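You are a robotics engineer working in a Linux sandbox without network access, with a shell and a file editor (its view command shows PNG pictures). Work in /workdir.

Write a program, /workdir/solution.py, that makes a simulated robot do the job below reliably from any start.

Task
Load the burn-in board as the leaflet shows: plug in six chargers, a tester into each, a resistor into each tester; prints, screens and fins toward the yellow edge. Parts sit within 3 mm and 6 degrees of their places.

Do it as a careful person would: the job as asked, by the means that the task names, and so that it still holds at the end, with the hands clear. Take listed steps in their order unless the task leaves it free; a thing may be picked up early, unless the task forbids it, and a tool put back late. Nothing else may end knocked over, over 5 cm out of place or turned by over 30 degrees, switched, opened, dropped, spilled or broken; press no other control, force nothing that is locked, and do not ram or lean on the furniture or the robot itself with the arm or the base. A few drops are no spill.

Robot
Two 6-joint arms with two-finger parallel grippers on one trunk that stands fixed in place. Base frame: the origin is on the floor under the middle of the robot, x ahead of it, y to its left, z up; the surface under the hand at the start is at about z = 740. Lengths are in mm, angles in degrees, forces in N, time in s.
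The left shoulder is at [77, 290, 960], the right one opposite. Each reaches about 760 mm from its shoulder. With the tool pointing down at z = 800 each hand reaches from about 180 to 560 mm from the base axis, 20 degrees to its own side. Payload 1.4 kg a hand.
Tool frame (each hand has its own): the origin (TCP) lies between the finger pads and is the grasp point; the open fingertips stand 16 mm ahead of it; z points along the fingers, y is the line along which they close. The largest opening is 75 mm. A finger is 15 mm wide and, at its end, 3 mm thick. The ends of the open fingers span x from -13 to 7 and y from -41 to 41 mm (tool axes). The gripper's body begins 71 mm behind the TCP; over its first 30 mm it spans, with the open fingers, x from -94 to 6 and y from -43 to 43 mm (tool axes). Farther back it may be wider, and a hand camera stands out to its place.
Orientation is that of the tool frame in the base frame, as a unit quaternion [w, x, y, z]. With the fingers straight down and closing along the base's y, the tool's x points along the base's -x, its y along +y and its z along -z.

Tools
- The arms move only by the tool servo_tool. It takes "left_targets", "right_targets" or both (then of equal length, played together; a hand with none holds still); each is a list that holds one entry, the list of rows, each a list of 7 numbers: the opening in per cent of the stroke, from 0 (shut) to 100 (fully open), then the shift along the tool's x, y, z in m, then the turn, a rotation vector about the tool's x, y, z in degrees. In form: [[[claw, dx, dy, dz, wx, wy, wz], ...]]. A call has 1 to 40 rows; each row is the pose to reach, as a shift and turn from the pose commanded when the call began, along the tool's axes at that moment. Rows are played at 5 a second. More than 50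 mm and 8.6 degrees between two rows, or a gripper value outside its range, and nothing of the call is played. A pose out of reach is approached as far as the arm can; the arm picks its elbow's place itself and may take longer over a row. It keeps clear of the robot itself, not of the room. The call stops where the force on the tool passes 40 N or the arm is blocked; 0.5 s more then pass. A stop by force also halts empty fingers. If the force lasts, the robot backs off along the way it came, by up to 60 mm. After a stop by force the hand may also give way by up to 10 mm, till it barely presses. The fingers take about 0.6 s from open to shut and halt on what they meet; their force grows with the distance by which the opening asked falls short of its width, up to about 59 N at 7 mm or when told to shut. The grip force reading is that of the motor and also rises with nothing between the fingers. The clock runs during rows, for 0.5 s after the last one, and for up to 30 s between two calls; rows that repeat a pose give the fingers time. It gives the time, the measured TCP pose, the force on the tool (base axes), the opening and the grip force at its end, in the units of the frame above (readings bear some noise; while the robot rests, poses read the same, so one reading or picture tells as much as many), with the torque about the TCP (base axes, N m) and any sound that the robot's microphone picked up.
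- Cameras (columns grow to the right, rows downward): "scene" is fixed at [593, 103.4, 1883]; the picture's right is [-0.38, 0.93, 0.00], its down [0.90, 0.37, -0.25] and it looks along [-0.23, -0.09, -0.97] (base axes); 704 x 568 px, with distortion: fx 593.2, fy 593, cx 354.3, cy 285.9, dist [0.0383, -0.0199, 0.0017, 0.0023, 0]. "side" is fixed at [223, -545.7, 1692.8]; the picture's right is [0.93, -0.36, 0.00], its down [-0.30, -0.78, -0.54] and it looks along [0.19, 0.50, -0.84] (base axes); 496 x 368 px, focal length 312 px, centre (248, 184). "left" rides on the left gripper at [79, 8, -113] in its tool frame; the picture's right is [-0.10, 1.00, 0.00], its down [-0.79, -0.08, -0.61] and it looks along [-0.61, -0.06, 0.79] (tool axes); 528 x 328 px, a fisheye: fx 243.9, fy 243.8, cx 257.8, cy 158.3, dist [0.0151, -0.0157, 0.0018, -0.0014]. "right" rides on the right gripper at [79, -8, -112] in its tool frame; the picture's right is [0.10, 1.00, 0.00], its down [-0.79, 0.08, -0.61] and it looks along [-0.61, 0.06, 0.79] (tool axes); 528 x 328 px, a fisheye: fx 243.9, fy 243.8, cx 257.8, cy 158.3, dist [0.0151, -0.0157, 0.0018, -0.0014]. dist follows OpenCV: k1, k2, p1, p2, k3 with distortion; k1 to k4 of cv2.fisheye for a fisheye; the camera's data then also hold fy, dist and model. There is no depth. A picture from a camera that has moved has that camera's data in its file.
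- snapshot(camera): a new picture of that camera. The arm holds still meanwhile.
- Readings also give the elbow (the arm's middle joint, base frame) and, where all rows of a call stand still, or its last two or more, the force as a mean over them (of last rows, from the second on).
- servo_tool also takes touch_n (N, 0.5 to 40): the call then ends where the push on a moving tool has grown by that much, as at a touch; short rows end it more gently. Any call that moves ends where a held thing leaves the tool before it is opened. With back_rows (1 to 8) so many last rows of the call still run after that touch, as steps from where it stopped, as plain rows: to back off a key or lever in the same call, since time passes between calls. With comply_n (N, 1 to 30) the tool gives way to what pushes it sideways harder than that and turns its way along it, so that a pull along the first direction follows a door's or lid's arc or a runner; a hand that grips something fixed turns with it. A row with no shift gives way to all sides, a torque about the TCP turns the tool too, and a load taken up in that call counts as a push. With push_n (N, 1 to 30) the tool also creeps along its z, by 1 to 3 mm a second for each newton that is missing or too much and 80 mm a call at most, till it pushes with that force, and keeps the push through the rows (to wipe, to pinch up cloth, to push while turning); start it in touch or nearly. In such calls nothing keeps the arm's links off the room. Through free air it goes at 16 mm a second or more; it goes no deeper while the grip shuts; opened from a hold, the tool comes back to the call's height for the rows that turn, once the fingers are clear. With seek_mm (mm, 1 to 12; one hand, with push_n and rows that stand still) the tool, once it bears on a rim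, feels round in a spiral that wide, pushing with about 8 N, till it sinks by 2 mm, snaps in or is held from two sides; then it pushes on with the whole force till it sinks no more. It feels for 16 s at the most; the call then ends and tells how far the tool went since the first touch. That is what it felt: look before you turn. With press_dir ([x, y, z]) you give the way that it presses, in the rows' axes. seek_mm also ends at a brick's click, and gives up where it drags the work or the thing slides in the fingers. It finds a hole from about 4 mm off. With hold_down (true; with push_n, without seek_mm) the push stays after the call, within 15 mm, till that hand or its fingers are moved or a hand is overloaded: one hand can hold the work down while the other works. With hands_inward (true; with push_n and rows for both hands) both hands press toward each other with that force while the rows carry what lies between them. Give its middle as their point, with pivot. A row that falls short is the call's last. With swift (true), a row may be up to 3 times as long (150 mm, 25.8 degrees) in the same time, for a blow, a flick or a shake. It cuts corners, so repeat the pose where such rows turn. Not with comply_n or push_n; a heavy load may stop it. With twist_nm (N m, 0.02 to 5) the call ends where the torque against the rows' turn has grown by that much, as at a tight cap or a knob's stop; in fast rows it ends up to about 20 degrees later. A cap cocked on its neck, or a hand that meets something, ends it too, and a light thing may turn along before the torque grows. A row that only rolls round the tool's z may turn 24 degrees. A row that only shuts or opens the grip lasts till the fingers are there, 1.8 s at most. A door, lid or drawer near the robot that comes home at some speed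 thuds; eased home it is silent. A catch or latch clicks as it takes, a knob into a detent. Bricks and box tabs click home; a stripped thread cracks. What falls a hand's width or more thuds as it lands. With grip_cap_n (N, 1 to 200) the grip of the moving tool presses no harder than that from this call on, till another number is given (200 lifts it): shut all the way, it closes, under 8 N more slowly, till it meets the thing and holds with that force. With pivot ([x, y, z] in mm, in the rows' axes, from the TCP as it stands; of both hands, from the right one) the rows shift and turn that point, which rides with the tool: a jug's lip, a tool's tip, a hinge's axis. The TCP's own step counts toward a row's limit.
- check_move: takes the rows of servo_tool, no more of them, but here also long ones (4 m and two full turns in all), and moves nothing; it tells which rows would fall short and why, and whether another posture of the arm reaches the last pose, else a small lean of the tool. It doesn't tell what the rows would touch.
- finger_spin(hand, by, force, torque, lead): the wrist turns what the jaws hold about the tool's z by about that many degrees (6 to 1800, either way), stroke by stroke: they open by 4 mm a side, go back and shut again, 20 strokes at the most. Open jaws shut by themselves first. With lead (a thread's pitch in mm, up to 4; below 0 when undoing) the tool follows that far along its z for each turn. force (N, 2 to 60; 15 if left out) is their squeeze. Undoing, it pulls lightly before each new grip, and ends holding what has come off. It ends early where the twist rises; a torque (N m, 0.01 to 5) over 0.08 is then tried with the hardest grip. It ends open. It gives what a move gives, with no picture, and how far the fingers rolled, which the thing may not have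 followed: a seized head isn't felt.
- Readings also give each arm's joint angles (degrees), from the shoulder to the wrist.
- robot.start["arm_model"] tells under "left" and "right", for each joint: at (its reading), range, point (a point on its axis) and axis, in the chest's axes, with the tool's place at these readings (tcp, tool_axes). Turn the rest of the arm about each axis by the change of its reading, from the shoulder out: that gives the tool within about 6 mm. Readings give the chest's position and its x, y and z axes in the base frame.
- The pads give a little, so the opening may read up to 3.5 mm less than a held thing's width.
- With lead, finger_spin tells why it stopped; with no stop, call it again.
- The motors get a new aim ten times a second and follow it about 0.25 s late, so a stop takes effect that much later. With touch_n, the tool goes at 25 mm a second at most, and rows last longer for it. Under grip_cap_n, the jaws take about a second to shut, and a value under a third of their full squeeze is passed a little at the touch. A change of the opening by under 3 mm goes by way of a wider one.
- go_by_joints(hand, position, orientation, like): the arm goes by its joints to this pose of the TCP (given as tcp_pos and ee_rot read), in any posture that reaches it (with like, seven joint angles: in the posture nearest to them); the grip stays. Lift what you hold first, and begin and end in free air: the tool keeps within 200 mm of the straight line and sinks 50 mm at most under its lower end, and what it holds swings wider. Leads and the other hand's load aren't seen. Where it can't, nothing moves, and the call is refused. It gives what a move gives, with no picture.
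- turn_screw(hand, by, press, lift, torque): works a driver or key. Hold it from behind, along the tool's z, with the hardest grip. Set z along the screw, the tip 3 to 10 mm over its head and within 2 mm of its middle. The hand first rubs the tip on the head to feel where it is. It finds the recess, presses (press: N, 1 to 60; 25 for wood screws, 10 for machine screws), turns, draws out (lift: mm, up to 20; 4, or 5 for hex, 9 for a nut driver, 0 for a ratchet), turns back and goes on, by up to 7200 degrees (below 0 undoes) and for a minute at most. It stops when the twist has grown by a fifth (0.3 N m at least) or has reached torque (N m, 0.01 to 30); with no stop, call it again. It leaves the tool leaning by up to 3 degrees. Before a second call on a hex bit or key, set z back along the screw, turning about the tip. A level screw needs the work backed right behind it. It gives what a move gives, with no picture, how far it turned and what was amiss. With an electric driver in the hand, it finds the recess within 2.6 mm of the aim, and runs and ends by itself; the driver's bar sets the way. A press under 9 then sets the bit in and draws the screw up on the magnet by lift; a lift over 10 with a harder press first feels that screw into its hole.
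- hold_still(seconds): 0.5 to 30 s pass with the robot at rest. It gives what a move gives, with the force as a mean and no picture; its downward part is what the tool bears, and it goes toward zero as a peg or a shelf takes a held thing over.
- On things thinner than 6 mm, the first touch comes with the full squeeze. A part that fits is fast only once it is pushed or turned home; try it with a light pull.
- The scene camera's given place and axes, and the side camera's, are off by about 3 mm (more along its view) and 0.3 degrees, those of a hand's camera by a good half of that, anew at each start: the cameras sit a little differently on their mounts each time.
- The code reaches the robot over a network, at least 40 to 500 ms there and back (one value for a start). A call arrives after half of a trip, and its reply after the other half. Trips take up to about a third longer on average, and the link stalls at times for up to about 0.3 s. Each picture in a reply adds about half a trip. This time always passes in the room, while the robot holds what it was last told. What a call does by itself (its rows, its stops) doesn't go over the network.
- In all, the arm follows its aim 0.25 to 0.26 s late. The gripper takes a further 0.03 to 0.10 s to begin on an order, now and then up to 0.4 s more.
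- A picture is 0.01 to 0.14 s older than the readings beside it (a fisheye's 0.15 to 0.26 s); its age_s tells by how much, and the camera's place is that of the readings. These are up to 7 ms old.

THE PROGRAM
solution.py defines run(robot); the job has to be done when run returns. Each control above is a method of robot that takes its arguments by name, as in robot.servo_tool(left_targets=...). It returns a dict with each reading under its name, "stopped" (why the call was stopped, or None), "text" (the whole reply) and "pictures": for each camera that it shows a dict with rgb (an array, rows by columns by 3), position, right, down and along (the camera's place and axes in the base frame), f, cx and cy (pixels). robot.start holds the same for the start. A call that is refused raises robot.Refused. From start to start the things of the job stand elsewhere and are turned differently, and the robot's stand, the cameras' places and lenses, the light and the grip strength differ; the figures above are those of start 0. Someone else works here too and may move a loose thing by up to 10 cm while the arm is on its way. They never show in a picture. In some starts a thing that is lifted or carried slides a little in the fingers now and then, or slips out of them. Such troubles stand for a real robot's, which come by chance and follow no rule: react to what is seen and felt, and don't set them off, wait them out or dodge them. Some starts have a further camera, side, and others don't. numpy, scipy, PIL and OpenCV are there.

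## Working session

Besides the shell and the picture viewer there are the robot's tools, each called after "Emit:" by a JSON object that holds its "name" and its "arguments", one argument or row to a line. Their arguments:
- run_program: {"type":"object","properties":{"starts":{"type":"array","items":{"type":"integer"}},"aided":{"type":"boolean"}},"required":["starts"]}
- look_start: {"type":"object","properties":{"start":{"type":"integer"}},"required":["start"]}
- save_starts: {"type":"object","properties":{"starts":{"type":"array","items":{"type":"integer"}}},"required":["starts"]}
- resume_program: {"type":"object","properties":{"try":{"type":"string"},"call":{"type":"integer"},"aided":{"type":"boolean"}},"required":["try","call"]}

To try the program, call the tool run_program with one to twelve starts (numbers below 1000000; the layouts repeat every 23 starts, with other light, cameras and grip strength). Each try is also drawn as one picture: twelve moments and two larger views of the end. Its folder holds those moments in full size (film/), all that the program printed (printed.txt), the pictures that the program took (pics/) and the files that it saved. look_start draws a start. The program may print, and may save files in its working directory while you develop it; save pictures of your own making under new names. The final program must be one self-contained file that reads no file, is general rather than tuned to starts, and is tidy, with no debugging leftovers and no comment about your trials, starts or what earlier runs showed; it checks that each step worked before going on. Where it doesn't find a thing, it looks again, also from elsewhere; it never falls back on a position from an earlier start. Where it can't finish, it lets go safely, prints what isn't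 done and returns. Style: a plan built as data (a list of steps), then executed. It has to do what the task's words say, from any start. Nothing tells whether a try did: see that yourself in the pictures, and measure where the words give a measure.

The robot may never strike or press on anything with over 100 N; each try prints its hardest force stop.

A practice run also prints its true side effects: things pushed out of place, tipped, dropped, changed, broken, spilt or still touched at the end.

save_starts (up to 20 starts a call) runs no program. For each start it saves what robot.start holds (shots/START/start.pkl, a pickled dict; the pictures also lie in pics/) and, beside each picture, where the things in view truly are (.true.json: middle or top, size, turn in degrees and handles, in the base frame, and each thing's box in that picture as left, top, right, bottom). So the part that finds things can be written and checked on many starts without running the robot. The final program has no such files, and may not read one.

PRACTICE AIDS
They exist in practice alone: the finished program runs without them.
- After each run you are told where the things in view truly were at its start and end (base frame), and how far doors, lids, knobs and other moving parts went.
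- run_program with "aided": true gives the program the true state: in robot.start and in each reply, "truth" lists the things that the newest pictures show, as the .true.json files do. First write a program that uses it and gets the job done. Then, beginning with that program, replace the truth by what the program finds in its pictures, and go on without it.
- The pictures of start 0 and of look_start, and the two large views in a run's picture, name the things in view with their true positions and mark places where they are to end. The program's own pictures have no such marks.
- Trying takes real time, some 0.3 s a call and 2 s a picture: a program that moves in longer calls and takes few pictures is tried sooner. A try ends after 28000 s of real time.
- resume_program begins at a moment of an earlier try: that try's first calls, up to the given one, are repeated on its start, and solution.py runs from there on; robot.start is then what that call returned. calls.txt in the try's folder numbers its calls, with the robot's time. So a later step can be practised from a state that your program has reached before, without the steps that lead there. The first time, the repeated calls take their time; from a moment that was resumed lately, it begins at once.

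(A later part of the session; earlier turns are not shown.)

```bash
cd /workdir && ls -la . dev runs && wc -l dev/*.py && cat dev/mk.sh && cat dev/base.py dev/kin.py
```

```text
.:
total 84
drwxr-xr-x  8 agent agent  4096 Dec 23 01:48 .
drwxr-xr-x 22 root  root   4096 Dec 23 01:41 ..
drwxr-xr-x  2 agent agent  4096 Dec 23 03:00 dev
drwxr-xr-x  2 agent agent  4096 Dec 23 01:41 pics
drwxr-xr-x 13 agent agent  4096 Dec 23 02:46 runs
drwxr-xr-x 35 agent agent  4096 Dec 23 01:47 shots
-rw-r--r--  1 agent agent   840 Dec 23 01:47 show.py
-rw-r--r--  1 agent agent 49116 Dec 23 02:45 solution.py
drwxr-xr-x  3 agent agent  4096 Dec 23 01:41 start0
drwxr-xr-x  2 agent agent  4096 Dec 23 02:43 tmp

dev:
total 204
drwxr-xr-x 2 agent agent  4096 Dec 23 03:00 .
drwxr-xr-x 8 agent agent  4096 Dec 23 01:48 ..
-rw-r--r-- 1 agent agent 14330 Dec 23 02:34 arm.py
-rw-r--r-- 1 agent agent  1828 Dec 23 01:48 base.py
-rw-r--r-- 1 agent agent   541 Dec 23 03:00 c.py
-rw-r--r-- 1 agent agent  1015 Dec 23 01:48 e1.py
-rw-r--r-- 1 agent agent  1347 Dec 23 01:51 e2.py
-rw-r--r-- 1 agent agent  1513 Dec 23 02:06 e3.py
-rw-r--r-- 1 agent agent   503 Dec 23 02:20 e4.py
-rw-r--r-- 1 agent agent  1039 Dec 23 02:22 e5.py
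-rw-r--r-- 1 agent agent  1055 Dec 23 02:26 e6.py
-rw-r--r-- 1 agent agent   733 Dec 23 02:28 e7.py
-rw-r--r-- 1 agent agent  2670 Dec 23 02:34 exp.py
-rw-r--r-- 1 agent agent   617 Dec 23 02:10 f1.py
-rw-r--r-- 1 agent agent  1187 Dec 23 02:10 f2.py
-rw-r--r-- 1 agent agent   446 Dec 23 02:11 f3.py
-rw-r--r-- 1 agent agent  1277 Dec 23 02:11 f4.py
-rw-r--r-- 1 agent agent   914 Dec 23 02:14 f5.py
-rw-r--r-- 1 agent agent   574 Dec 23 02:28 f6.py
-rw-r--r-- 1 agent agent   318 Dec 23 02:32 f7.py
-rw-r--r-- 1 agent agent   920 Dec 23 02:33 f8.py
-rw-r--r-- 1 agent agent   245 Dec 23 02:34 full.py
-rw-r--r-- 1 agent agent  1014 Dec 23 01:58 g1.py
-rw-r--r-- 1 agent agent  1258 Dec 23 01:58 g2.py
-rw-r--r-- 1 agent agent  2344 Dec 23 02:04 g3.py
-rw-r--r-- 1 agent agent  2032 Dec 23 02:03 g4.py
-rw-r--r-- 1 agent agent   902 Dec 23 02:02 g5.py
-rw-r--r-- 1 agent agent  3659 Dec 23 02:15 geo.py
-rw-r--r-- 1 agent agent 10066 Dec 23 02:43 job.py
-rw-r--r-- 1 agent agent  1566 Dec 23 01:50 k1.py
-rw-r--r-- 1 agent agent  1431 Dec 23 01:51 k2.py
-rw-r--r-- 1 agent agent   424 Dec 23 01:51 k3.py
-rw-r--r-- 1 agent agent  1486 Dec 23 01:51 kin.py
-rw-r--r-- 1 agent agent   999 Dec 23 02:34 lib.py
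-rw-r--r-- 1 agent agent  1001 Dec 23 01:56 m.py
-rw-r--r-- 1 agent agent   853 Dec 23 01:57 m2.py
-rw-r--r-- 1 agent agent   149 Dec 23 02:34 mk.sh
-rw-r--r-- 1 agent agent   552 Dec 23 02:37 p1.py
-rw-r--r-- 1 agent agent   759 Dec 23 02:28 plot.py
-rw-r--r-- 1 agent agent  1048 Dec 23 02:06 s1.py
-rw-r--r-- 1 agent agent  1072 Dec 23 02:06 s2.py
-rw-r--r-- 1 agent agent   634 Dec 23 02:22 v.py
-rw-r--r-- 1 agent agent 14832 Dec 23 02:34 vis.py

runs:
total 52
drwxr-xr-x 13 agent agent 4096 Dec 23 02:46 .
drwxr-xr-x  8 agent agent 4096 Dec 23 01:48 ..
drwxr-xr-x  3 agent agent 4096 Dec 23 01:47 003_start10
drwxr-xr-x  4 agent agent 4096 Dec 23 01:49 004_start0
drwxr-xr-x  4 agent agent 4096 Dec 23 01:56 005_start0
drwxr-xr-x  4 agent agent 4096 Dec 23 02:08 006_start0
drwxr-xr-x  4 agent agent 4096 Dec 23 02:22 007_start0
drwxr-xr-x  4 agent agent 4096 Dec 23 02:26 008_start0
drwxr-xr-x  4 agent agent 4096 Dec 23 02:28 009_start0
drwxr-xr-x  4 agent agent 4096 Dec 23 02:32 010_start0
drwxr-xr-x  4 agent agent 4096 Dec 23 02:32 010_start1
drwxr-xr-x  4 agent agent 4096 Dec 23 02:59 011_start0
drwxr-xr-x  4 agent agent 4096 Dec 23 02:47 011_start1
  324 dev/arm.py
   42 dev/base.py
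    9 dev/c.py
   16 dev/e1.py
   20 dev/e2.py
   28 dev/e3.py
   11 dev/e4.py
   17 dev/e5.py
   13 dev/e6.py
   14 dev/e7.py
   42 dev/exp.py
   12 dev/f1.py
   24 dev/f2.py
   10 dev/f3.py
   21 dev/f4.py
   16 dev/f5.py
   14 dev/f6.py
    9 dev/f7.py
   16 dev/f8.py
    6 dev/full.py
   15 dev/g1.py
   17 dev/g2.py
   41 dev/g3.py
   33 dev/g4.py
   11 dev/g5.py
   48 dev/geo.py
  215 dev/job.py
   32 dev/k1.py
   26 dev/k2.py
    9 dev/k3.py
   28 dev/kin.py
   16 dev/lib.py
   16 dev/m.py
   14 dev/m2.py
    8 dev/p1.py
    9 dev/plot.py
   16 dev/s1.py
   21 dev/s2.py
   10 dev/v.py
  304 dev/vis.py
 1553 total
cd /workdir; cat dev/base.py dev/kin.py dev/vis.py dev/geo.py dev/arm.py dev/job.py dev/exp.py dev/$1.py > solution.py; python3 -c "import solution"
import pickle
import numpy as np, cv2
from scipy.spatial.transform import Rotation as Rot

DOWN = np.diag([-1.0, 1.0, -1.0])
def rot(v): return Rot.from_rotvec(np.radians(v)).as_matrix()
def rotvec(R): return np.degrees(Rot.from_matrix(R).as_rotvec())
def pose(p=(0,0,0), R=None):
    T = np.eye(4); T[:3,3] = p
    if R is not None: T[:3,:3] = R
    return T
inv = np.linalg.inv
def apply(T, P): return np.asarray(P, float) @ T[:3,:3].T + T[:3,3]
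def read_pose(r, hand):
    w,x,y,z = r[hand+'_ee_rot']
    return pose(r[hand+'_tcp_pos'], Rot.from_quat([x,y,z,w]).as_matrix())
def cam_pose(pic):
    R = np.array([pic['right'], pic['down'], pic['along']], float).T
    u,_,vt = np.linalg.svd(R)
    return pose(pic['position'], u@vt)
def project(pic, P):
    P = np.asarray(P, float); x,y,z = P[...,0],P[...,1],P[...,2]
    k = list(pic.get('dist', [0]*5))
    if pic.get('model') == 'fisheye':
        r = np.hypot(x,y)+1e-9; t = np.arctan2(r,z); t2=t*t
        s = t*(1+t2*(k[0]+t2*(k[1]+t2*(k[2]+t2*k[3]))))/r
        u,v = x*s, y*s
    else:
        a,b = x/z,y/z; r2=a*a+b*b; s=1+r2*(k[0]+r2*(k[1]+r2*k[4]))
        u=a*s+2*k[2]*a*b+k[3]*(r2+2*a*a); v=b*s+k[2]*(r2+2*b*b)+2*k[3]*a*b
    return np.stack([pic['f']*u+pic['cx'], pic.get('fy',pic['f'])*v+pic['cy']],-1)
def rays(pic, uv):
    uv=np.asarray(uv,float).reshape(-1,1,2)
    K=np.array([[pic['f'],0,pic['cx']],[0,pic.get('fy',pic['f']),pic['cy']],[0,0,1.]])
    d=np.array(pic.get('dist',[0]*5),float)
    n=(cv2.fisheye.undistortPoints(uv,K,d) if pic.get('model')=='fisheye' else cv2.undistortPoints(uv,K,d)).reshape(-1,2)
    n=np.c_[n,np.ones(len(n))]
    return n/np.linalg.norm(n,axis=1,keepdims=True)
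def on_plane(pic, uv, z, T=None):
    T = cam_pose(pic) if T is None else T
    d = rays(pic,uv)@T[:3,:3].T
    return T[:3,3]+d*((z-T[2,3])/d[:,2])[:,None]
SIDE = {'left': 1.0, 'right': -1.0}
AXES = np.array([[0,0,1],[0,1,0],[0,1,0],[0,1,0],[0,0,1],[1,0,0]], float)
POINTS = np.array([[0,0,0],[20,0,0],[20,0,264],[265,0,324],[339,0,324],[339,0,324]], float)
TOOL0 = pose([505.3,0,280], np.array([[0,0,1],[0,1,0],[-1,0,0]], float))
QLO = np.array([-140,-85,-88,-88,-88,-118.]); QHI = np.array([140,115,85,88,88,118.])
def shoulder(hand): return np.array([60, 300*SIDE[hand], 960.])
def fk(hand, q, jac=False):
    T = pose(shoulder(hand)); ax=[]; pt=[]
    for w,p,a in zip(AXES,POINTS,q):
        ax.append(T[:3,:3]@w); pt.append(apply(T,p))
        R = rot(w*a); T = T@pose(p-R@p,R)
    T = T@TOOL0
    if not jac: return T
    ax=np.array(ax)
    return T, np.vstack([np.cross(ax, T[:3,3]-np.array(pt)).T, ax.T])
def ik(hand, T):
    W = apply(T,[-44,0,-166.3])-shoulder(hand)
    q1 = np.degrees(np.arctan2(W[1],W[0]))
    phi,q5,q6 = Rot.from_matrix(rot([0,0,-q1])@T[:3,:3]@TOOL0[:3,:3].T).as_euler('YZX',degrees=True)
    r = np.hypot(W[0],W[1])-20-74*np.cos(np.radians(phi)); z = W[2]+74*np.sin(np.radians(phi))
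    a,b,d = 264.,np.hypot(245,60),np.hypot(r,z)
    if not abs(a-b) < d < a+b: return None
    q2 = np.degrees(np.arctan2(r,z)-np.arccos((a*a+d*d-b*b)/(2*a*d)))
    q3 = 180-np.degrees(np.arccos((a*a+b*b-d*d)/(2*a*b))+np.arctan2(245,60))
    return np.array([q1,q2,q3,phi-q2-q3,q5,q6])
def read_q(r, hand):
    a = r[hand+'_joint angles']; s = SIDE[hand]
    return np.array([-s*a[0],a[1],a[3]-90,a[4],s*(a[5]-90),-s*a[6]])
```

```bash
cd /workdir && cat dev/vis.py dev/geo.py
```

```text
from scipy.spatial import ConvexHull

TABLE_Z, TABLE_RGB = 740.0, (62, 90, 72)


class Solid:
    """A convex piece: its corners, its colour, and the edges that are looked for."""

    def __init__(self, corners, rgb, edges=()):
        corners = np.asarray(corners, float)
        self.planes = np.unique(ConvexHull(corners).equations.round(6), axis=0)
        self.centre = (corners.min(0) + corners.max(0)) / 2
        self.radius = np.linalg.norm(corners - self.centre, axis=1).max()
        self.corners, self.rgb, self.edges = corners, np.array(rgb, float), list(edges)


def prism(x, y, z0, z1, sx, sy, rgb, r=0.0, step=2.0, weight=1.0, channels=(1, 1, 1)):
    """An upright prism over a rectangle with corners of radius r; a thin one is a print."""
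    ring = []
    for k, (a, b) in enumerate([(1, 1), (-1, 1), (-1, -1), (1, -1)]):
        for t in np.radians(90 * k + (np.linspace(0, 90, 4) if r else np.zeros(1))):
            ring.append([x + a * (sx / 2 - r) + r * np.cos(t), y + b * (sy / 2 - r) + r * np.sin(t), 0])
    ring, up = np.array(ring), np.array([0, 0, 1.0])
    side = np.roll(ring, -1, 0) - ring
    out = unit(np.cross(side, up))
    edges = []
    for i, p in enumerate(ring):
        lines = [(p + z1 * up, side[i], out[i], up, False)]
        if z1 - z0 > 0.5:
            lines += [(p + z0 * up, side[i], out[i], -up, False),
                      (p + z0 * up, (z1 - z0) * up, out[i], out[i - 1], r > 0)]
        for a, d, n1, n2, smooth in lines:
            length = np.linalg.norm(d)
            if weight and length > 0.9 and (sx > 0.5 or a[0] < x):
                n = max(1, int(length / step + 0.4567))
                edges += [np.r_[a + d * (k + 0.5) / n, d / length, n1, n2, smooth, weight, channels] for k in range(n)]
    return Solid(np.vstack([ring + z0 * up, ring + z1 * up]), rgb, edges)


def unit(v):
    return v / np.maximum(np.linalg.norm(v, axis=-1, keepdims=True), 1e-9)


class Shape:
    def __init__(self, solids):
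        self.solids = solids
        self.edges = np.array([e for s in solids for e in s.edges]).reshape(-1, 17)
        corners = np.vstack([s.corners for s in solids])
        self.centre, self.half = (corners.min(0) + corners.max(0)) / 2, np.ptp(corners, axis=0) / 2
        self.radius = np.linalg.norm(corners - self.centre, axis=1).max()


def near_ball(ball, origin, dirs):
    to = ball.centre - origin
    gap = to @ to - ball.radius ** 2
    return np.flatnonzero(dirs @ to > (np.sqrt(gap) if gap > 0 else -np.inf))


def cast(items, dirs):
    """Follow rays from the camera among items (shape, pose in the camera): depth, colour, item."""
    depth, rgb, who = np.full(len(dirs), np.inf), np.tile(np.array(TABLE_RGB, float), (len(dirs), 1)), np.full(len(dirs), -1)
    for k, (shape, T) in enumerate(items):
        origin, local = -T[:3, 3] @ T[:3, :3], dirs @ T[:3, :3]
        some = near_ball(shape, origin, local)
        local = local[some]
        for solid in shape.solids if len(some) else ():
            sub = near_ball(solid, origin, local)
            if not len(sub):
                continue
            slope = local[sub] @ solid.planes[:, :3].T + 1e-12
            t = -(solid.planes[:, :3] @ origin + solid.planes[:, 3]) / slope
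            entry = np.where(slope < 0, t, -np.inf)
            near, ids = entry.max(1), some[sub]
            hit = (near > 0) & (near < np.where(slope > 0, t, np.inf).min(1)) & (near < depth[ids])
            ids = ids[hit]
            depth[ids], who[ids] = near[hit], k
            rgb[ids] = solid.rgb * (0.72 + 0.28 * solid.planes[entry[hit].argmax(1), 2:3])
    return depth, rgb, who


def skew(P):
    return np.cross(np.eye(3), P[..., None, :])


def twist(v):
    return pose(v[:3], rot(v[3:]))


def untwist(T):
    return np.r_[T[:3, 3], rotvec(T[:3, :3])]


def adjoint(T):
    R = T[:3, :3]
    return np.block([[R, np.radians(skew(T[:3, 3]) @ R)], [np.zeros((3, 3)), R]])


class Picture:
    """One camera picture with its lens."""

    def __init__(self, data):
        self.data, self.pose = data, cam_pose(data)
        rgb = np.asarray(data['rgb'], np.float32)
        mat = rgb[(rgb[..., 1] > 1.22 * rgb[..., 0]) & (rgb[..., 1] > 1.07 * rgb[..., 2]) & (rgb[..., 1] > 55)]
        gain = TABLE_RGB / np.median(mat, 0) if len(mat) > 2000 else 1
        self.rgb = np.ascontiguousarray(rgb * gain, np.float32)
        self.linear = (self.rgb / 255) ** GAMMA

    def project(self, P):
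        return project(self.data, P)

    def rays(self, uv):
        return rays(self.data, uv)

    def inside(self, P, margin=3):
        uv, (h, w) = self.project(P), self.rgb.shape[:2]
        return ((uv > margin).all(-1) & (uv < [w - 1 - margin, h - 1 - margin]).all(-1)
                & (unit(P)[..., 2] > 0.54))

    def normals(self, P, D):
        uv = self.project(P)
        along = self.project(P + 0.1 * D) - uv
        return uv, unit(along)[:, ::-1] * [1, -1], np.linalg.norm(along, axis=1) * 10

    def gradient(self, P, normal):
        """Pixels that points move along their normals for each mm in the camera's axes."""
        uv = self.project(P)
        return np.stack([((self.project(P + 0.01 * e) - uv) * normal).sum(1) * 100 for e in np.eye(3)], 1)


GAMMA = 1.7


def sample(image, uv):
    shape = uv.shape[:-1]
    flat = uv.reshape(shape[0], -1, 2).astype(np.float32)
    return cv2.remap(image, flat, None, cv2.INTER_LINEAR, borderMode=cv2.BORDER_REPLICATE).reshape(*shape, -1)


def hues(rgb):
    """Brightness and two colour differences, all as logarithms."""
    r, g, b = np.moveaxis(np.log(np.asarray(rgb, np.float32) + 25), -1, 0)
    return np.stack([(r + g + b) / 3, 2.5 * (r - g), 2 * ((r + g) / 2 - b)], -1)


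def mismatch(seen, want):
    """How far hues are from the expected ones; a vivid colour is given more room, since gloss pales it."""
    vivid = (want[..., 1:] ** 2).sum(-1, keepdims=True)
    return ((seen - want) ** 2 / (1 + vivid * [4, 1.5, 1.5])).sum(-1)


def visible_edges(pic, items, wanted, masks=()):
    """The edge points of the wanted items that should show, and the colours on their two sides."""
    rows = []
    for k in wanted:
        shape, T = items[k]
        e = shape.edges
        view = -T[:3, 3] @ T[:3, :3] - e[:, :3]
        a, b = (e[:, 6:9] * view).sum(1) > 0, (e[:, 9:12] * view).sum(1) > 0
        ids = np.flatnonzero(np.where(e[:, 12] > 0, a != b, a | b))
        e = e[ids]
        rows.append(np.c_[np.full(len(e), k), e[:, :6], e[:, 13], apply(T, e[:, :3]), e[:, 3:6] @ T[:3, :3].T, ids, e[:, 14:]])
    e = np.vstack(rows)
    e = e[pic.inside(e[:, 8:11])]
    if not len(e):
        return None
    uv, normal, scale = pic.normals(e[:, 8:11], e[:, 11:14])
    probes = uv[:, None] + normal[:, None] * np.array([-1.6, -0.25, 0.25, 1.6])[:, None]
    depth, rgb, who = cast(items, pic.rays(probes))
    depth, rgb, who = depth.reshape(-1, 4), rgb.reshape(-1, 4, 3), who.reshape(-1, 4)
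    distance = np.linalg.norm(e[:, 8:11], axis=1)[:, None]
    own = who == e[:, :1]
    seen = (own & (abs(depth - distance) < 0.015 * distance))[:, 1:3].any(1)
    seen &= (own | (depth > distance - 12)).all(1) & ~np.isin(who, masks).any(1)
    contrast = np.linalg.norm(rgb[:, 2] - rgb[:, 1], axis=1)
    clutter = np.linalg.norm(rgb[:, [0, 3]] - rgb[:, [1, 2]], axis=2).max(1)
    keep = seen & (contrast > 30)
    weight = e[:, 7] * np.where(clutter > 0.3 * contrast, 0.3, 1) * np.minimum(scale, 1) ** 0.5
    return dict(item=e[keep, 0].astype(int), point=e[keep, 1:4], tangent=e[keep, 4:7], weight=weight[keep],
                sides=rgb[keep, 1:3], id=e[keep, 14].astype(int), channels=e[keep, 15:])


def match_edges(pic, uv, normal, sides, channels, reach):
    """Look along each normal for the step between the expected colours: its offset and its worth."""
    t = np.arange(-reach - 2, reach + 2.01, 0.5)
    line = uv[:, None] + normal[:, None] * t[:, None]
    along = (normal[:, ::-1] * [0.7, -0.7])[:, None]
    profile = sum(sample(pic.linear, line + k * along) for k in (-1, 0, 1)) / 3
    shown = 255 * profile ** (1 / GAMMA)
    step = unit((sides[:, 1] - sides[:, 0]) * channels)
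    value = np.einsum('ntc,nc->nt', profile, step)
    rise = (value[:, 5:-1] + value[:, 4:-2] - value[:, 2:-4] - value[:, 1:-5]) + 0.5 * (value[:, 6:] - value[:, :-6])
    left, mid, right = rise[:, :-2], rise[:, 1:-1], rise[:, 2:]
    height = np.einsum('ntc,nc->nt', shown[:, 7:-1] - shown[:, 1:-7], step)
    seen, want = hues(shown), hues(sides)
    off = (((seen[:, :-8] - want[:, :1]) ** 2 + (seen[:, 8:] - want[:, 1:]) ** 2) * [0.7, 1, 1]).sum(2)
    worth = np.clip(height / 45, 0, None) ** 0.5 * np.exp(-off / 1.2) * (mid >= left) * (mid > right) * (height > 7)
    best = (worth * np.exp(-0.5 * (t[4:-4] / reach) ** 2)).argmax(1)
    i = np.arange(len(uv)), best
    shift = 0.25 * (left[i] - right[i]) / np.minimum(left[i] - 2 * mid[i] + right[i], -1e-9)
    return t[4:-4][best] + np.clip(shift, -0.5, 0.5), np.minimum(height[i] / 45, 1) * (worth[i] > 0.08)


def fit_edges(pic, items, wanted, place, spread, masks=(), reaches=(6, 3, 1.5), start=None):
    """Fit parameters, with a prior of the given spread about zero, so that edges meet the picture's.

    place(x) gives for each wanted item its pose in the camera and that pose's own twist per parameter.
    """
    x = np.zeros(len(spread)) if start is None else start.copy()
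    items, prior = list(items), np.diag(1 / np.asarray(spread, float) ** 2)
    for reach in reaches:
        for k, (T, _) in zip(wanted, place(x)):
            items[k] = items[k][0], T
        e = visible_edges(pic, items, wanted, masks)
        if e is None or len(e['item']) < 10:
            return None
        groups = [np.flatnonzero(e['item'] == k) for k in wanted]
        P, D, J = np.zeros_like(e['point']), np.zeros_like(e['point']), np.zeros((len(e['item']), len(x)))
        for turn in range(6):
            placed = place(x)
            for g, (T, _) in zip(groups, placed):
                P[g], D[g] = apply(T, e['point'][g]), e['tangent'][g] @ T[:3, :3].T
            if turn % 3 == 0:
                uv, normal, _ = pic.normals(P, D)
                offset, worth = match_edges(pic, uv, normal, e['sides'], e['channels'], reach)
                found = uv + normal * offset[:, None]
            miss = ((found - pic.project(P)) * normal).sum(1)
            slope = pic.gradient(P, normal)
            for g, (T, M) in zip(groups, placed):
                a = slope[g] @ T[:3, :3]
                J[g] = np.c_[a, np.radians(np.cross(e['point'][g], a))] @ M
            scale = reach * (0.45 if turn < 2 else 0.25)
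            w = (e['weight'] * worth / (0.3 + 0.7 * scale)) ** 2 / (1 + (miss / scale) ** 2)
            H = (J.T * w) @ J + prior
            dx = np.linalg.solve(H, (J.T * w) @ miss - prior @ x)
            x, miss = x + dx, miss - J @ dx
    good = (worth > 0) & (abs(miss) < 0.8)
    return dict(x=x, cov=inv(H), good=np.array([good[g].sum() for g in groups]), count=np.array([len(g) for g in groups]),
                e=e, miss=miss, worth=worth, found=found, normal=normal, J=J, w=w, P=P, slope=slope, H=H)


def fit_colours(pic, items, wanted, masks, frame, spread, rounds=8, tries=400):
    """The twist of the wanted items, in the given frame, by which their colours best meet the picture's."""
    h, w = pic.rgb.shape[:2]
    grid = np.stack(np.meshgrid(np.arange(1, w, 3), np.arange(1, h, 3)), -1)
    dirs = pic.rays(grid)
    hidden = cast([items[k] for k in masks], dirs)[2] >= 0
    free = cv2.resize((~hidden & (dirs[:, 2] > 0.52)).reshape(grid.shape[:2]).astype(np.float32), (w, h))
    free[[0, -1]] = free[:, [0, -1]] = 0
    depth, rgb, who = cast([items[k] for k in wanted], dirs)
    on = np.flatnonzero((who >= 0) & (dirs[:, 2] > 0.52))
    if len(on) < 60:
        return np.eye(4)
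    rng = np.random.default_rng(0)
    kinds, kind = np.unique(rgb[on].round(-1), axis=0, return_inverse=True)
    chance = np.bincount(kind.ravel())[kind.ravel()] ** -0.5
    on = rng.choice(on, 350, p=chance / chance.sum())
    P, want = apply(inv(frame), dirs[on] * depth[on, None]), hues(rgb[on])
    seen, spread = hues(pic.rgb), np.asarray(spread, float)
    guesses = np.vstack([np.zeros(6), rng.normal(size=(4 * tries, 6)) * spread])
    for blur in np.geomspace(4, 1, rounds):
        image = np.dstack([cv2.GaussianBlur(seen, (0, 0), blur), free])
        moved = apply(frame, P @ rot(-guesses[:, 3:]) + guesses[:, None, :3])
        got = sample(image, pic.project(moved))
        gap = got[..., :3] - want
        gap[..., 0] -= np.clip((gap[..., 0] * got[..., 3]).mean(1, keepdims=True), -0.3, 0.3)
        cost = (got[..., 3] * (np.minimum((gap ** 2).sum(2), 0.5) - 0.22)).mean(1) + 0.001 * ((guesses / spread) ** 2).sum(1)
        elite = guesses[np.argsort(cost)[:20]]
        a, b, c = rng.integers(20, size=(3, tries))
        guesses = np.vstack([elite, elite[a // 2] + 0.5 * (elite[b] - elite[c]) + 0.02 * spread * rng.normal(size=(tries, 6))])
    return twist(elite[0])


def find_on_table(pic, items):
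    """Where on the table a group of items (shape, pose in the group) stands, and how badly it matches."""
    cell, to_camera = 4.0, inv(pic.pose)

    def plane(xs, ys):
        return apply(to_camera, np.stack(np.meshgrid(xs, ys, [TABLE_Z + 35], indexing='ij'), -1)[:, :, 0])

    xs, ys = np.arange(240, 860, cell), np.arange(-680, 680, cell)
    seen, shown = hues(sample(pic.rgb, pic.project(plane(xs, ys)))), pic.inside(plane(xs, ys))
    n = int(items[0][0].radius / cell) + 6
    patch, costs = cell * np.arange(-n, n + 1), {}
    x, y, yaw = 520, 0, 0
    for turns in (range(-72, 73, 6), range(-4, 5)):
        found = []
        for turn in turns:
            T = to_camera @ pose([x, y, TABLE_Z], rot([0, 0, yaw + turn]))
            _, rgb, who = cast([(shape, T @ local) for shape, local in items], unit(plane(x + patch, y + patch)).reshape(-1, 3))
            near = cv2.dilate((who >= 0).reshape(len(patch), -1).astype(np.uint8), np.ones((5, 5), np.uint8))
            rgb = (rgb / 8).round().reshape(*near.shape, 3) * 8
            total = weight = 0
            for colour in np.unique(rgb[near > 0], axis=0):
                if tuple(colour) not in costs:
                    gap = mismatch(seen, hues(colour))
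                    costs[tuple(colour)] = np.where(shown, np.minimum(gap / 0.35, 1), 0.8).astype(np.float32)
                kernel = (near * (rgb == colour).all(2)).astype(np.float32)
                total = total + cv2.filter2D(costs[tuple(colour)], -1, kernel) / kernel.sum() ** 0.5
                weight += kernel.sum() ** 0.5
            i, j = np.unravel_index(total.argmin(), total.shape)
            found.append((total[i, j] / weight, xs[i], ys[j], yaw + turn))
        cost, x, y, yaw = min(found)
    return pose([x, y, TABLE_Z], rot([0, 0, yaw])), cost
G = dict(sh=37.3, sw=75.5, sl=429.3, pl=55.8, yz1=10.2, yz0=0.1, hole=6.4, ch=51.2, cw=45.9, cd=26.0, cr=4.8, bw=36.2,
    bz0=37.4, bz1=45.5, slw=12.7, sld=5.1, th=44.2, tw=22.9, td=13.0, scw=17.8, scz0=4.9, scz1=32.6, siw=15.1,
    siz0=6.2, siz1=31.0, rimw=15.0, rimd=7.7, tpw=12.1, tpd=4.4, rh=43.6, rpz0=6.1, rpx=4.5, rpw=30.0, gx=-2.2,
    gd=11.1, gw=21.2, gz0=7.4, gz1=41.4, fw=17.7, fd=10.5, cth=24.8, ctw=194.5, ctd=103.5, rah=15.2, raw=295.4,
    rad=39.9, rth=14.8, rtw=155.5, rtd=95.3)
def shapes(G):
    g = type('g', (), G)
    ys = 175 - 70 * np.arange(6)
    S = {}
    S['board'] = Shape([prism(0, 0, 0, g.sh, g.sw, g.sl, (44, 51, 58), step=8, weight=0.7),
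                 prism(-g.sw/2 - 0.05, 0, g.yz0, g.yz1, 0.1, g.sl, (100, 85, 14), step=6)]
                + [prism(0, y, g.sh, g.sh + 0.05, g.pl, g.pl, (150, 153, 147), r=3, step=4) for y in ys]
                + [prism(0, y + d, g.sh, g.sh + 0.1, g.hole, g.hole, (25, 25, 25), r=g.hole/2-0.01) for y in ys for d in (-9.5, 9.5)])
    S['charger'] = Shape([prism(0, 0, 0, g.ch, g.cd, g.cw, (170, 175, 176), r=g.cr),
                 prism(-g.cd/2 - 0.05, 0, g.bz0, g.bz1, 0.1, g.bw, (125, 160, 50), step=1.5),
                 prism(0, 0, g.ch, g.ch + 0.05, g.sld, g.slw, (60, 60, 60))]
                + [prism(0, d, -19, 0, 4, 4, (130, 130, 130), r=1.99, weight=0) for d in (-9.5, 9.5)])
    plug = prism(0, 0, -12, 0, 4.5, 12, (120, 120, 120), weight=0)
    S['tester'] = Shape([prism(0, 0, 0, g.th, g.td, g.tw, (36, 39, 42)),
                 prism(-g.td/2 - 0.05, 0, g.scz0, g.scz1, 0.1, g.scw, (50, 100, 140), step=1.5, channels=(-5, 0, 1)),
                 prism(-g.td/2 - 0.1, 0, g.siz0, g.siz1, 0.1, g.siw, (125, 165, 185), step=1.5, channels=(1, 0, -0.15)),
                 prism(0, 0, g.th, g.th + 0.05, g.rimd, g.rimw, (110, 115, 115), step=1.5),
                 prism(0, 0, g.th, g.th + 0.1, g.tpd, g.tpw, (8, 8, 8), step=1.5), plug])
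    S['resistor'] = Shape([prism(g.gx, 0, g.gz0, g.gz1, g.gd, g.gw, (100, 80, 16), step=1.5),
                 prism(g.rpx, 0, g.rpz0, g.rh, 1.6, g.rpw, (10, 50, 24), step=1.5),
                 prism(0, 0, 0, g.gz0, g.fd, g.fw, (12, 12, 13), step=1.5), plug])
    S['chargers'] = Shape([prism(0, 0, 0, g.cth, g.ctd, g.ctw, (32, 54, 84), step=4)])
    S['testers'] = Shape([prism(0, 0, 0, g.rah, g.rad, g.raw, (118, 117, 100), step=4)])
    S['resistors'] = Shape([prism(0, 0, 0, g.rth, g.rtd, g.rtw, (36, 37, 38), step=4)])
    return S
SLOTS = {'board': [(0, 175 - 70 * k) for k in range(6)],
         'chargers': [(x, y) for x in (-31, 31) for y in (68, 0, -68)],
         'testers': [(0, 125 - 50 * k) for k in range(6)],
         'resistors': [(x, y) for x in (-29, 29) for y in (55, 0, -55)]}
def gripper(width):
    """The fingers and the rail that they ride on, in the tool's frame."""
    grey = (42, 43, 43)
    pieces = [([(4, 0, 17), (-4, 0, 16.3), (-8.6, 0, 11), (-24.5, 0, -11), (8, 0, -11), (6, 2.7, 15), (6, 8.2, -11)],
               [(1, 0), (2, 3), (5, 6)]),
              ([(-24.5, 0, -11), (8, 0, -11), (6, 8.2, -11), (6, 29, -58), (-62, 0, -68), (12, 0, -68), (-62, 20, -68)], [])]
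    solids = [Solid([(x, y, z) for x in (-60, 10) for y in (-45, 45) for z in (-60, -90)], grey)]
    for side in (-1, 1):
        for corners, lines in pieces:
            c = (np.array(corners, float) + [0, width / 2, 0]) * [1, side, 1]
            edges = [np.r_[c[a] + t * (c[b] - c[a]), unit(c[b] - c[a]), 1, 0, 0, 1, 0, 0, 0, 1, 1, 1, 1]
                     for a, b in lines for t in np.linspace(0.1, 0.9, int(np.linalg.norm(c[b] - c[a]) / 1.5))]
            solids.append(Solid(c, grey, edges))
    return Shape(solids)
```

```bash
cd /workdir && cat dev/arm.py
```

```text
class Trouble(Exception):
    """A step cannot go on as planned."""


class Lost(Trouble):
    """A station is not where it was."""


def share(fit):
    return fit['good'].sum() / max(fit['count'].sum(), 40) if fit else 0


SAG = np.array([0, -0.2, -0.2, 0, 0, 0])


class Kind:
    def __init__(self, **kw): self.__dict__.update(kw)


KINDS = {'charger': Kind(tray='chargers', width=46, height=G['ch'], plug=19.5, opening=59, hold=(-3, 0, 37)),
         'tester': Kind(tray='testers', width=23, height=G['th'], plug=9.5, opening=41, hold=(-3, 0, 27)),
         'resistor': Kind(tray='resistors', width=30, height=G['rh'], plug=9.5, opening=46, hold=(1.5, 0, 27))}
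TOPS = {'board': G['sh'], 'chargers': G['cth'], 'testers': G['rah'], 'resistors': G['rth']}
SHAPES = shapes(G)
PLAY = np.array([0.4, 0.4, 0.1, 0.7, 1.0, 2.0])
CREEP, SLIDE = np.array([0.4, 0.2, 0.4, 0.5, 1.0, 0.5]), np.array([5, 0.5, 5, 1, 10, 2.0])


class Part:
    def __init__(self, kind, station, slot):
        self.kind, self.spec = kind, KINDS[kind]
        self.stand(station, slot)

    def stand(self, station, slot):
        self.station, self.slot, self.play = station, slot, np.zeros(6)
        self.seat = seat(self.kind, station, slot)

    @property
    def pose(self):
        return self.seat @ twist(self.play)


def seat(kind, station, slot):
    below = list(KINDS)[:list(KINDS).index(kind)] if station == 'board' else []
    return pose([*SLOTS[station][slot], TOPS[station] + sum(KINDS[k].height for k in below)])


class World:
    def __init__(self):
        self.stations = {}
        self.parts = [Part(kind, spec.tray, slot) for kind, spec in KINDS.items() for slot in range(6)]

    def on(self, station):
        return [part for part in self.parts if part.station == station]

    def items(self, station, T=np.eye(4)):
        return [(SHAPES[station], T)] + [(SHAPES[part.kind], T @ part.pose) for part in self.on(station)]


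class Calibration:
    """Learns from the hand's pictures how the arm's true pose differs from its readings (a Kalman filter)."""

    JOINTS, LOCAL, TOOL = slice(0, 42), slice(42, 48), slice(48, 54)
    STATIONS = {name: slice(54 + 6 * k, 60 + 6 * k) for k, name in enumerate(SLOTS)}
    LOCAL_SPREAD, STATION_SPREAD = np.array([0.3, 0.3, 0.4, 0.5, 0.5, 0.5]), np.array([6, 6, 0.5, 0.05, 0.05, 1.5])

    def __init__(self, hand):
        self.hand, self.middle = hand, np.array([-15 * SIDE[hand], 35, 0, 25, 0, 0])
        joints = np.outer([1.5, 3, 5, 5, 4, 6], [1] + [0.12] * 6).ravel()
        self.cov = np.diag(np.r_[joints, self.LOCAL_SPREAD, 2, 2, 2, 1, 1, 1, np.tile(self.STATION_SPREAD, 4)] ** 2)
        self.x, self.last = np.zeros(len(self.cov)), self.middle

    def terms(self, q):
        return np.r_[1, (q - self.middle) / 30]

    def memory(self, q):
        return np.exp(-np.linalg.norm(q - self.last) / 40)

    def offsets(self, q):
        return self.x[self.JOINTS].reshape(6, 7) @ self.terms(q) + self.memory(q) * self.x[self.LOCAL]

    def tool(self, q):
        return fk(self.hand, q + self.offsets(q)) @ twist(self.x[self.TOOL])

    def joints(self, T):
        q = true = ik(self.hand, T @ inv(twist(self.x[self.TOOL])))
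        for _ in range(0 if true is None else 4):
            q = true - self.offsets(q)
        return q

    def shift(self, station):
        return twist(self.x[self.STATIONS[station]])

    def forget(self, station):
        k = self.STATIONS[station]
        self.x[k] = self.cov[k] = self.cov[:, k] = 0
        self.cov[k, k] = np.diag(self.STATION_SPREAD ** 2)

    def slopes(self, q, station, frame):
        T, J = fk(self.hand, q + self.offsets(q), True)
        J = np.vstack([np.radians(T[:3, :3].T @ J[:3]), T[:3, :3].T @ J[3:]])
        H = np.zeros((6, len(self.x)))
        H[:, self.JOINTS], H[:, self.LOCAL], H[:, self.TOOL] = np.kron(J, self.terms(q)), J, np.eye(6)
        H[:, self.STATIONS[station]] = -adjoint(inv(self.tool(q)) @ frame)
        return H

    def doubt(self, q, station, frame):
        H = self.slopes(q, station, frame)
        return np.sqrt(np.diag(H @ self.cov @ H.T))

    def arrive(self, q):
        keep = np.ones(len(self.x))
        keep[self.LOCAL] = kept = self.memory(q)
        self.x, self.cov, self.last = keep * self.x, np.outer(keep, keep) * self.cov, q
        self.cov[self.LOCAL, self.LOCAL] += np.diag(self.LOCAL_SPREAD ** 2) * (1.3 - kept ** 2)

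    def learn(self, q, station, frame, seen):
        H = self.slopes(q, station, frame)
        gain = self.cov @ H.T @ inv(H @ self.cov @ H.T + np.diag([0.01] * 3 + [0.005] * 3))
        self.x = self.x + gain @ untwist(inv(self.tool(q)) @ frame @ seen)
        self.cov = self.cov - gain @ H @ self.cov
        self.cov = (self.cov + self.cov.T) / 2


def between(A, B, step, turn):
    """Poses along the straight way from A to B, the last being B."""
    v = untwist(inv(A) @ B)
    n = int(max(1, np.ceil(np.linalg.norm(v[:3]) / step), np.ceil(np.linalg.norm(v[3:]) / turn)))
    return [A @ twist(v * k / n) for k in range(1, n + 1)]


def up(height):
    return pose([0, 0, height])


class Arm:
    STIFFNESS = np.array([80, 80, 80, 18, 18, 18])

    def __init__(self, robot, hand, world):
        self.robot, self.hand, self.world = robot, hand, world
        self.reply, self.command, self.opening = robot.start, None, 75.0
        self.mount = inv(read_pose(robot.start, hand)) @ cam_pose(robot.start['pictures'][hand])
        self.calibration = Calibration(hand)
        self.breakaway = np.full((2, 2), 2.1)
        self.held = self.grip = self.load = None

    @property
    def q(self):
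        q = ik(self.hand, read_pose(self.reply, self.hand))
        return read_q(self.reply, self.hand) if q is None else q

    @property
    def width(self):
        return self.reply[self.hand + '_grip_width']

    @property
    def force(self):
        return np.array(self.reply[self.hand + '_ft_force'])

    @property
    def tool(self):
        return self.calibration.tool(self.q)

    def frame(self, station):
        return self.world.stations[station] @ self.calibration.shift(station)

    def jump(self, T):
        x, y, z, w = Rot.from_matrix(T[:3, :3]).as_quat().tolist()
        self.reply = self.robot.go_by_joints(hand=self.hand, position=T[:3, 3].tolist(), orientation=[w, x, y, z])
        self.command = T

    def play(self, poses, **options):
        path = [self.command]
        for T in poses:
            path += between(path[-1], T, 45, 7.5)
        for first in range(1, len(path), 40):
            chunk = path[first:first + 40]
            rows = [[self.opening / 0.75, *(untwist(inv(self.command) @ T) / [1000, 1000, 1000, 1, 1, 1]).tolist()] for T in chunk]
            self.reply = self.robot.servo_tool(**{self.hand + '_targets': [rows]}, **options)
            self.command = chunk[-1]
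            if self.reply['stopped'] or 'out of reach' in self.reply['text']:
                self.command = read_pose(self.reply, self.hand)
                TRACE('STOP', self.reply['stopped'])
                return False
        return True

    def friction(self, q):
        return np.array([0.35, 0.6 + 0.025 * max(q[1], 0), 1.0, 1.3, 1.2, 0.7])

    def move(self, *goals, step=35, **options):
        T, last, poses = self.tool, self.q, []
        for goal in goals:
            way = between(T, goal, step, 5)
            for T in way:
                q = self.calibration.joints(T)
                if q is None:
                    raise Trouble('a pose is out of reach')
                poses.append(fk(self.hand, q + SAG + self.friction(q) * np.clip((q - last) * len(way) / 0.3, -1, 1)))
                last = q
        return self.play(poses + poses[-1:], **options)

    def levers(self, point):
        """How far a point of the tool goes for a degree of each joint."""
        J = fk(self.hand, self.q + self.calibration.offsets(self.q), True)[1]
        return np.radians(J[:3] + np.cross(J[3:].T, self.tool[:3, :3] @ point).T)

    def nudge(self, point, target, way, tolerance):
        """Pulse the wrist until a point of the tool lies on the line through the target along the given way."""
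        flat = np.c_[np.eye(2), -np.asarray(way)[:2] / way[2]]
        for _ in range(10):
            miss = flat @ (target - apply(self.tool, point))
            if np.linalg.norm(miss) < tolerance:
                break
            q, to_joints = self.q, inv(flat @ self.levers(point)[:, 3:5])
            wanted = np.clip(to_joints @ miss, -0.9, 0.9)
            used, kind = abs(wanted) > 0.13 * tolerance, ([0, 1], (wanted > 0).astype(int))
            pulse = used * (np.sign(wanted) * self.breakaway[kind] + 1.8 * wanted)
            self.play([fk(self.hand, q + np.r_[0, 0, 0, pulse, 0])] + [fk(self.hand, q)] * 2)
            got = to_joints @ (miss - flat @ (target - apply(self.tool, point)))
            short = (wanted - got) * np.sign(wanted)
            self.breakaway[kind] = np.clip(self.breakaway[kind] + used * 0.4 * short / (abs(wanted) + abs(got) + 0.1), 1, 3.6)

    def press(self, force, sink=0.0):
        """Lower the shoulder by about so many mm, then bear down with about that force."""
        q = self.q
        lever = self.levers(self.load[:3, 3])[2]
        lowered = np.eye(6)[1] * (self.friction(q)[1] - sink / lever[1]) * (sink > 0)
        bearing = np.degrees(np.degrees(-lever) * force / 1000 / self.STIFFNESS)
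        steps = [lowered * k for k in (0.7, 0.85, 1, 1.1) if sink] + [lowered + bearing * k for k in (0.6, 0.85, 1, 1)]
        self.play([fk(self.hand, q + step) for step in steps])
        return 'snap' in str(self.reply.get('heard'))

    def fingers(self, opening):
        self.play([fk(self.hand, self.q)])
        self.opening = opening
        self.play([self.command] * 2)

    def picture(self):
        return Picture(self.robot.snapshot(camera=self.hand)['pictures'][self.hand])

    def find_fingers(self):
        def place(x):
            T = inv(self.mount @ twist(x))
            return [(T, -adjoint(inv(T)))]

        fit = fit_edges(self.picture(), [(gripper(self.width), inv(self.mount))], [0], place, [1.5, 1.5, 2.5, 0.2, 0.2, 0.2], (), (6, 4, 2))
        TRACE('fingers', fit and (fit['x'].round(1), fit['good'], fit['count']))
        if fit and fit['good'][0] > 0.5 * fit['count'][0]:
            self.mount = self.mount @ twist(fit['x'])
            return True
        return False

    def scene(self, station, tool):
        """All that the camera may see with the tool at this pose in the station: the gripper, its load, the station, the rest."""
        items = [(gripper(self.width), inv(self.mount))]
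        if self.held:
            items.append((SHAPES[self.held.kind], inv(self.mount) @ self.load))
        T = inv(tool @ self.mount)
        items += self.world.items(station, T)
        for other in self.world.stations:
            if other != station:
                items += self.world.items(other, T @ inv(self.frame(station)) @ self.frame(other))
        return items

    def fit(self, pic, station, tool, reaches):
        parts, first = self.world.on(station), 2 if self.held else 1

        def place(x):
            blocks = x.reshape(-1, 6)
            T, placed = inv(tool @ twist(blocks[0])), []
            for k, local in enumerate([np.eye(4)] + [part.seat @ twist(b) for part, b in zip(parts, blocks[1:])]):
                M = np.eye(6, len(x), 6 * k)
                M[:, :6] = -adjoint(inv(T @ local))
                placed.append((inv(self.mount) @ T @ local, M))
            return placed

        spread = np.concatenate([[8, 8, 8, 3, 3, 3]] + [PLAY] * len(parts))
        start = np.concatenate([np.zeros(6)] + [part.play for part in parts])
        return fit_edges(pic, self.scene(station, tool), range(first, first + 1 + len(parts)), place, spread, range(first), reaches, start)

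    def fit_load(self, pic, items, grip, spread, reaches):
        def place(x):
            return [(inv(self.mount) @ twist(x) @ grip, adjoint(inv(grip)))]

        return fit_edges(pic, items, [1], place, spread, [0], reaches)

    def track_load(self, pic, items):
        """Find the held part anew, since it may have slid in the fingers."""
        fit = self.fit_load(pic, items, self.grip, CREEP, (1.5, 1.5))
        if share(fit) < 0.6 or (abs(fit['x']) > 1.5 * CREEP).any():
            for grip in (self.load, fit_colours(pic, items, [1], [0], inv(self.mount), SLIDE) @ self.load):
                slid = self.fit_load(pic, items, grip, SLIDE, (4, 2.5, 1.5))
                TRACE('slid?', share(fit), share(slid), slid and untwist(twist(slid['x']) @ grip @ inv(self.grip)))
                if share(slid) > share(fit) + 0.05:
                    self.grip = twist(slid['x']) @ grip
                    fit = dict(slid, x=np.zeros(6))
        if share(fit) < 0.35:
            raise Trouble(f'the {self.held.kind} does not show between the fingers')
        self.load = twist(fit['x']) @ self.grip
        return fit

    def look(self, station):
        pic, q, frame = self.picture(), self.q, self.frame(station)
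        self.calibration.arrive(q)
        doubt = self.calibration.doubt(q, station, frame)
        parts, first = self.world.on(station), 2 if self.held else 1
        for widen in (0, 1, 3)[int(doubt.max() > 5):]:
            tool = inv(frame) @ self.tool
            if widen:
                spread = np.repeat([min(doubt[:3].max() + 2 * widen, 12), min(doubt[3:].max() + widen, 6)], 3)
                tool = tool @ inv(fit_colours(pic, self.scene(station, tool), range(first, first + 1 + len(parts)), range(first), inv(self.mount), spread))
            fit = self.fit(pic, station, tool, (6, 3, 1.5))
            TRACE('look', self, pic, station, tool, fit, widen, share(fit))
            if share(fit) > (0.55 if widen == 3 else 0.68):
                blocks = fit['x'].reshape(-1, 6)
                self.calibration.learn(q, station, frame, tool @ twist(blocks[0]))
                for part, play in zip(parts, blocks[1:]):
                    part.play = play
                if self.held:
                    TRACE('load', self.track_load(pic, self.scene(station, tool @ twist(blocks[0]))))
                return [part for part, good, count in zip(parts, fit['good'][1:], fit['count'][1:]) if count > 40 and good < 0.3 * count]
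        raise Lost(station)
```

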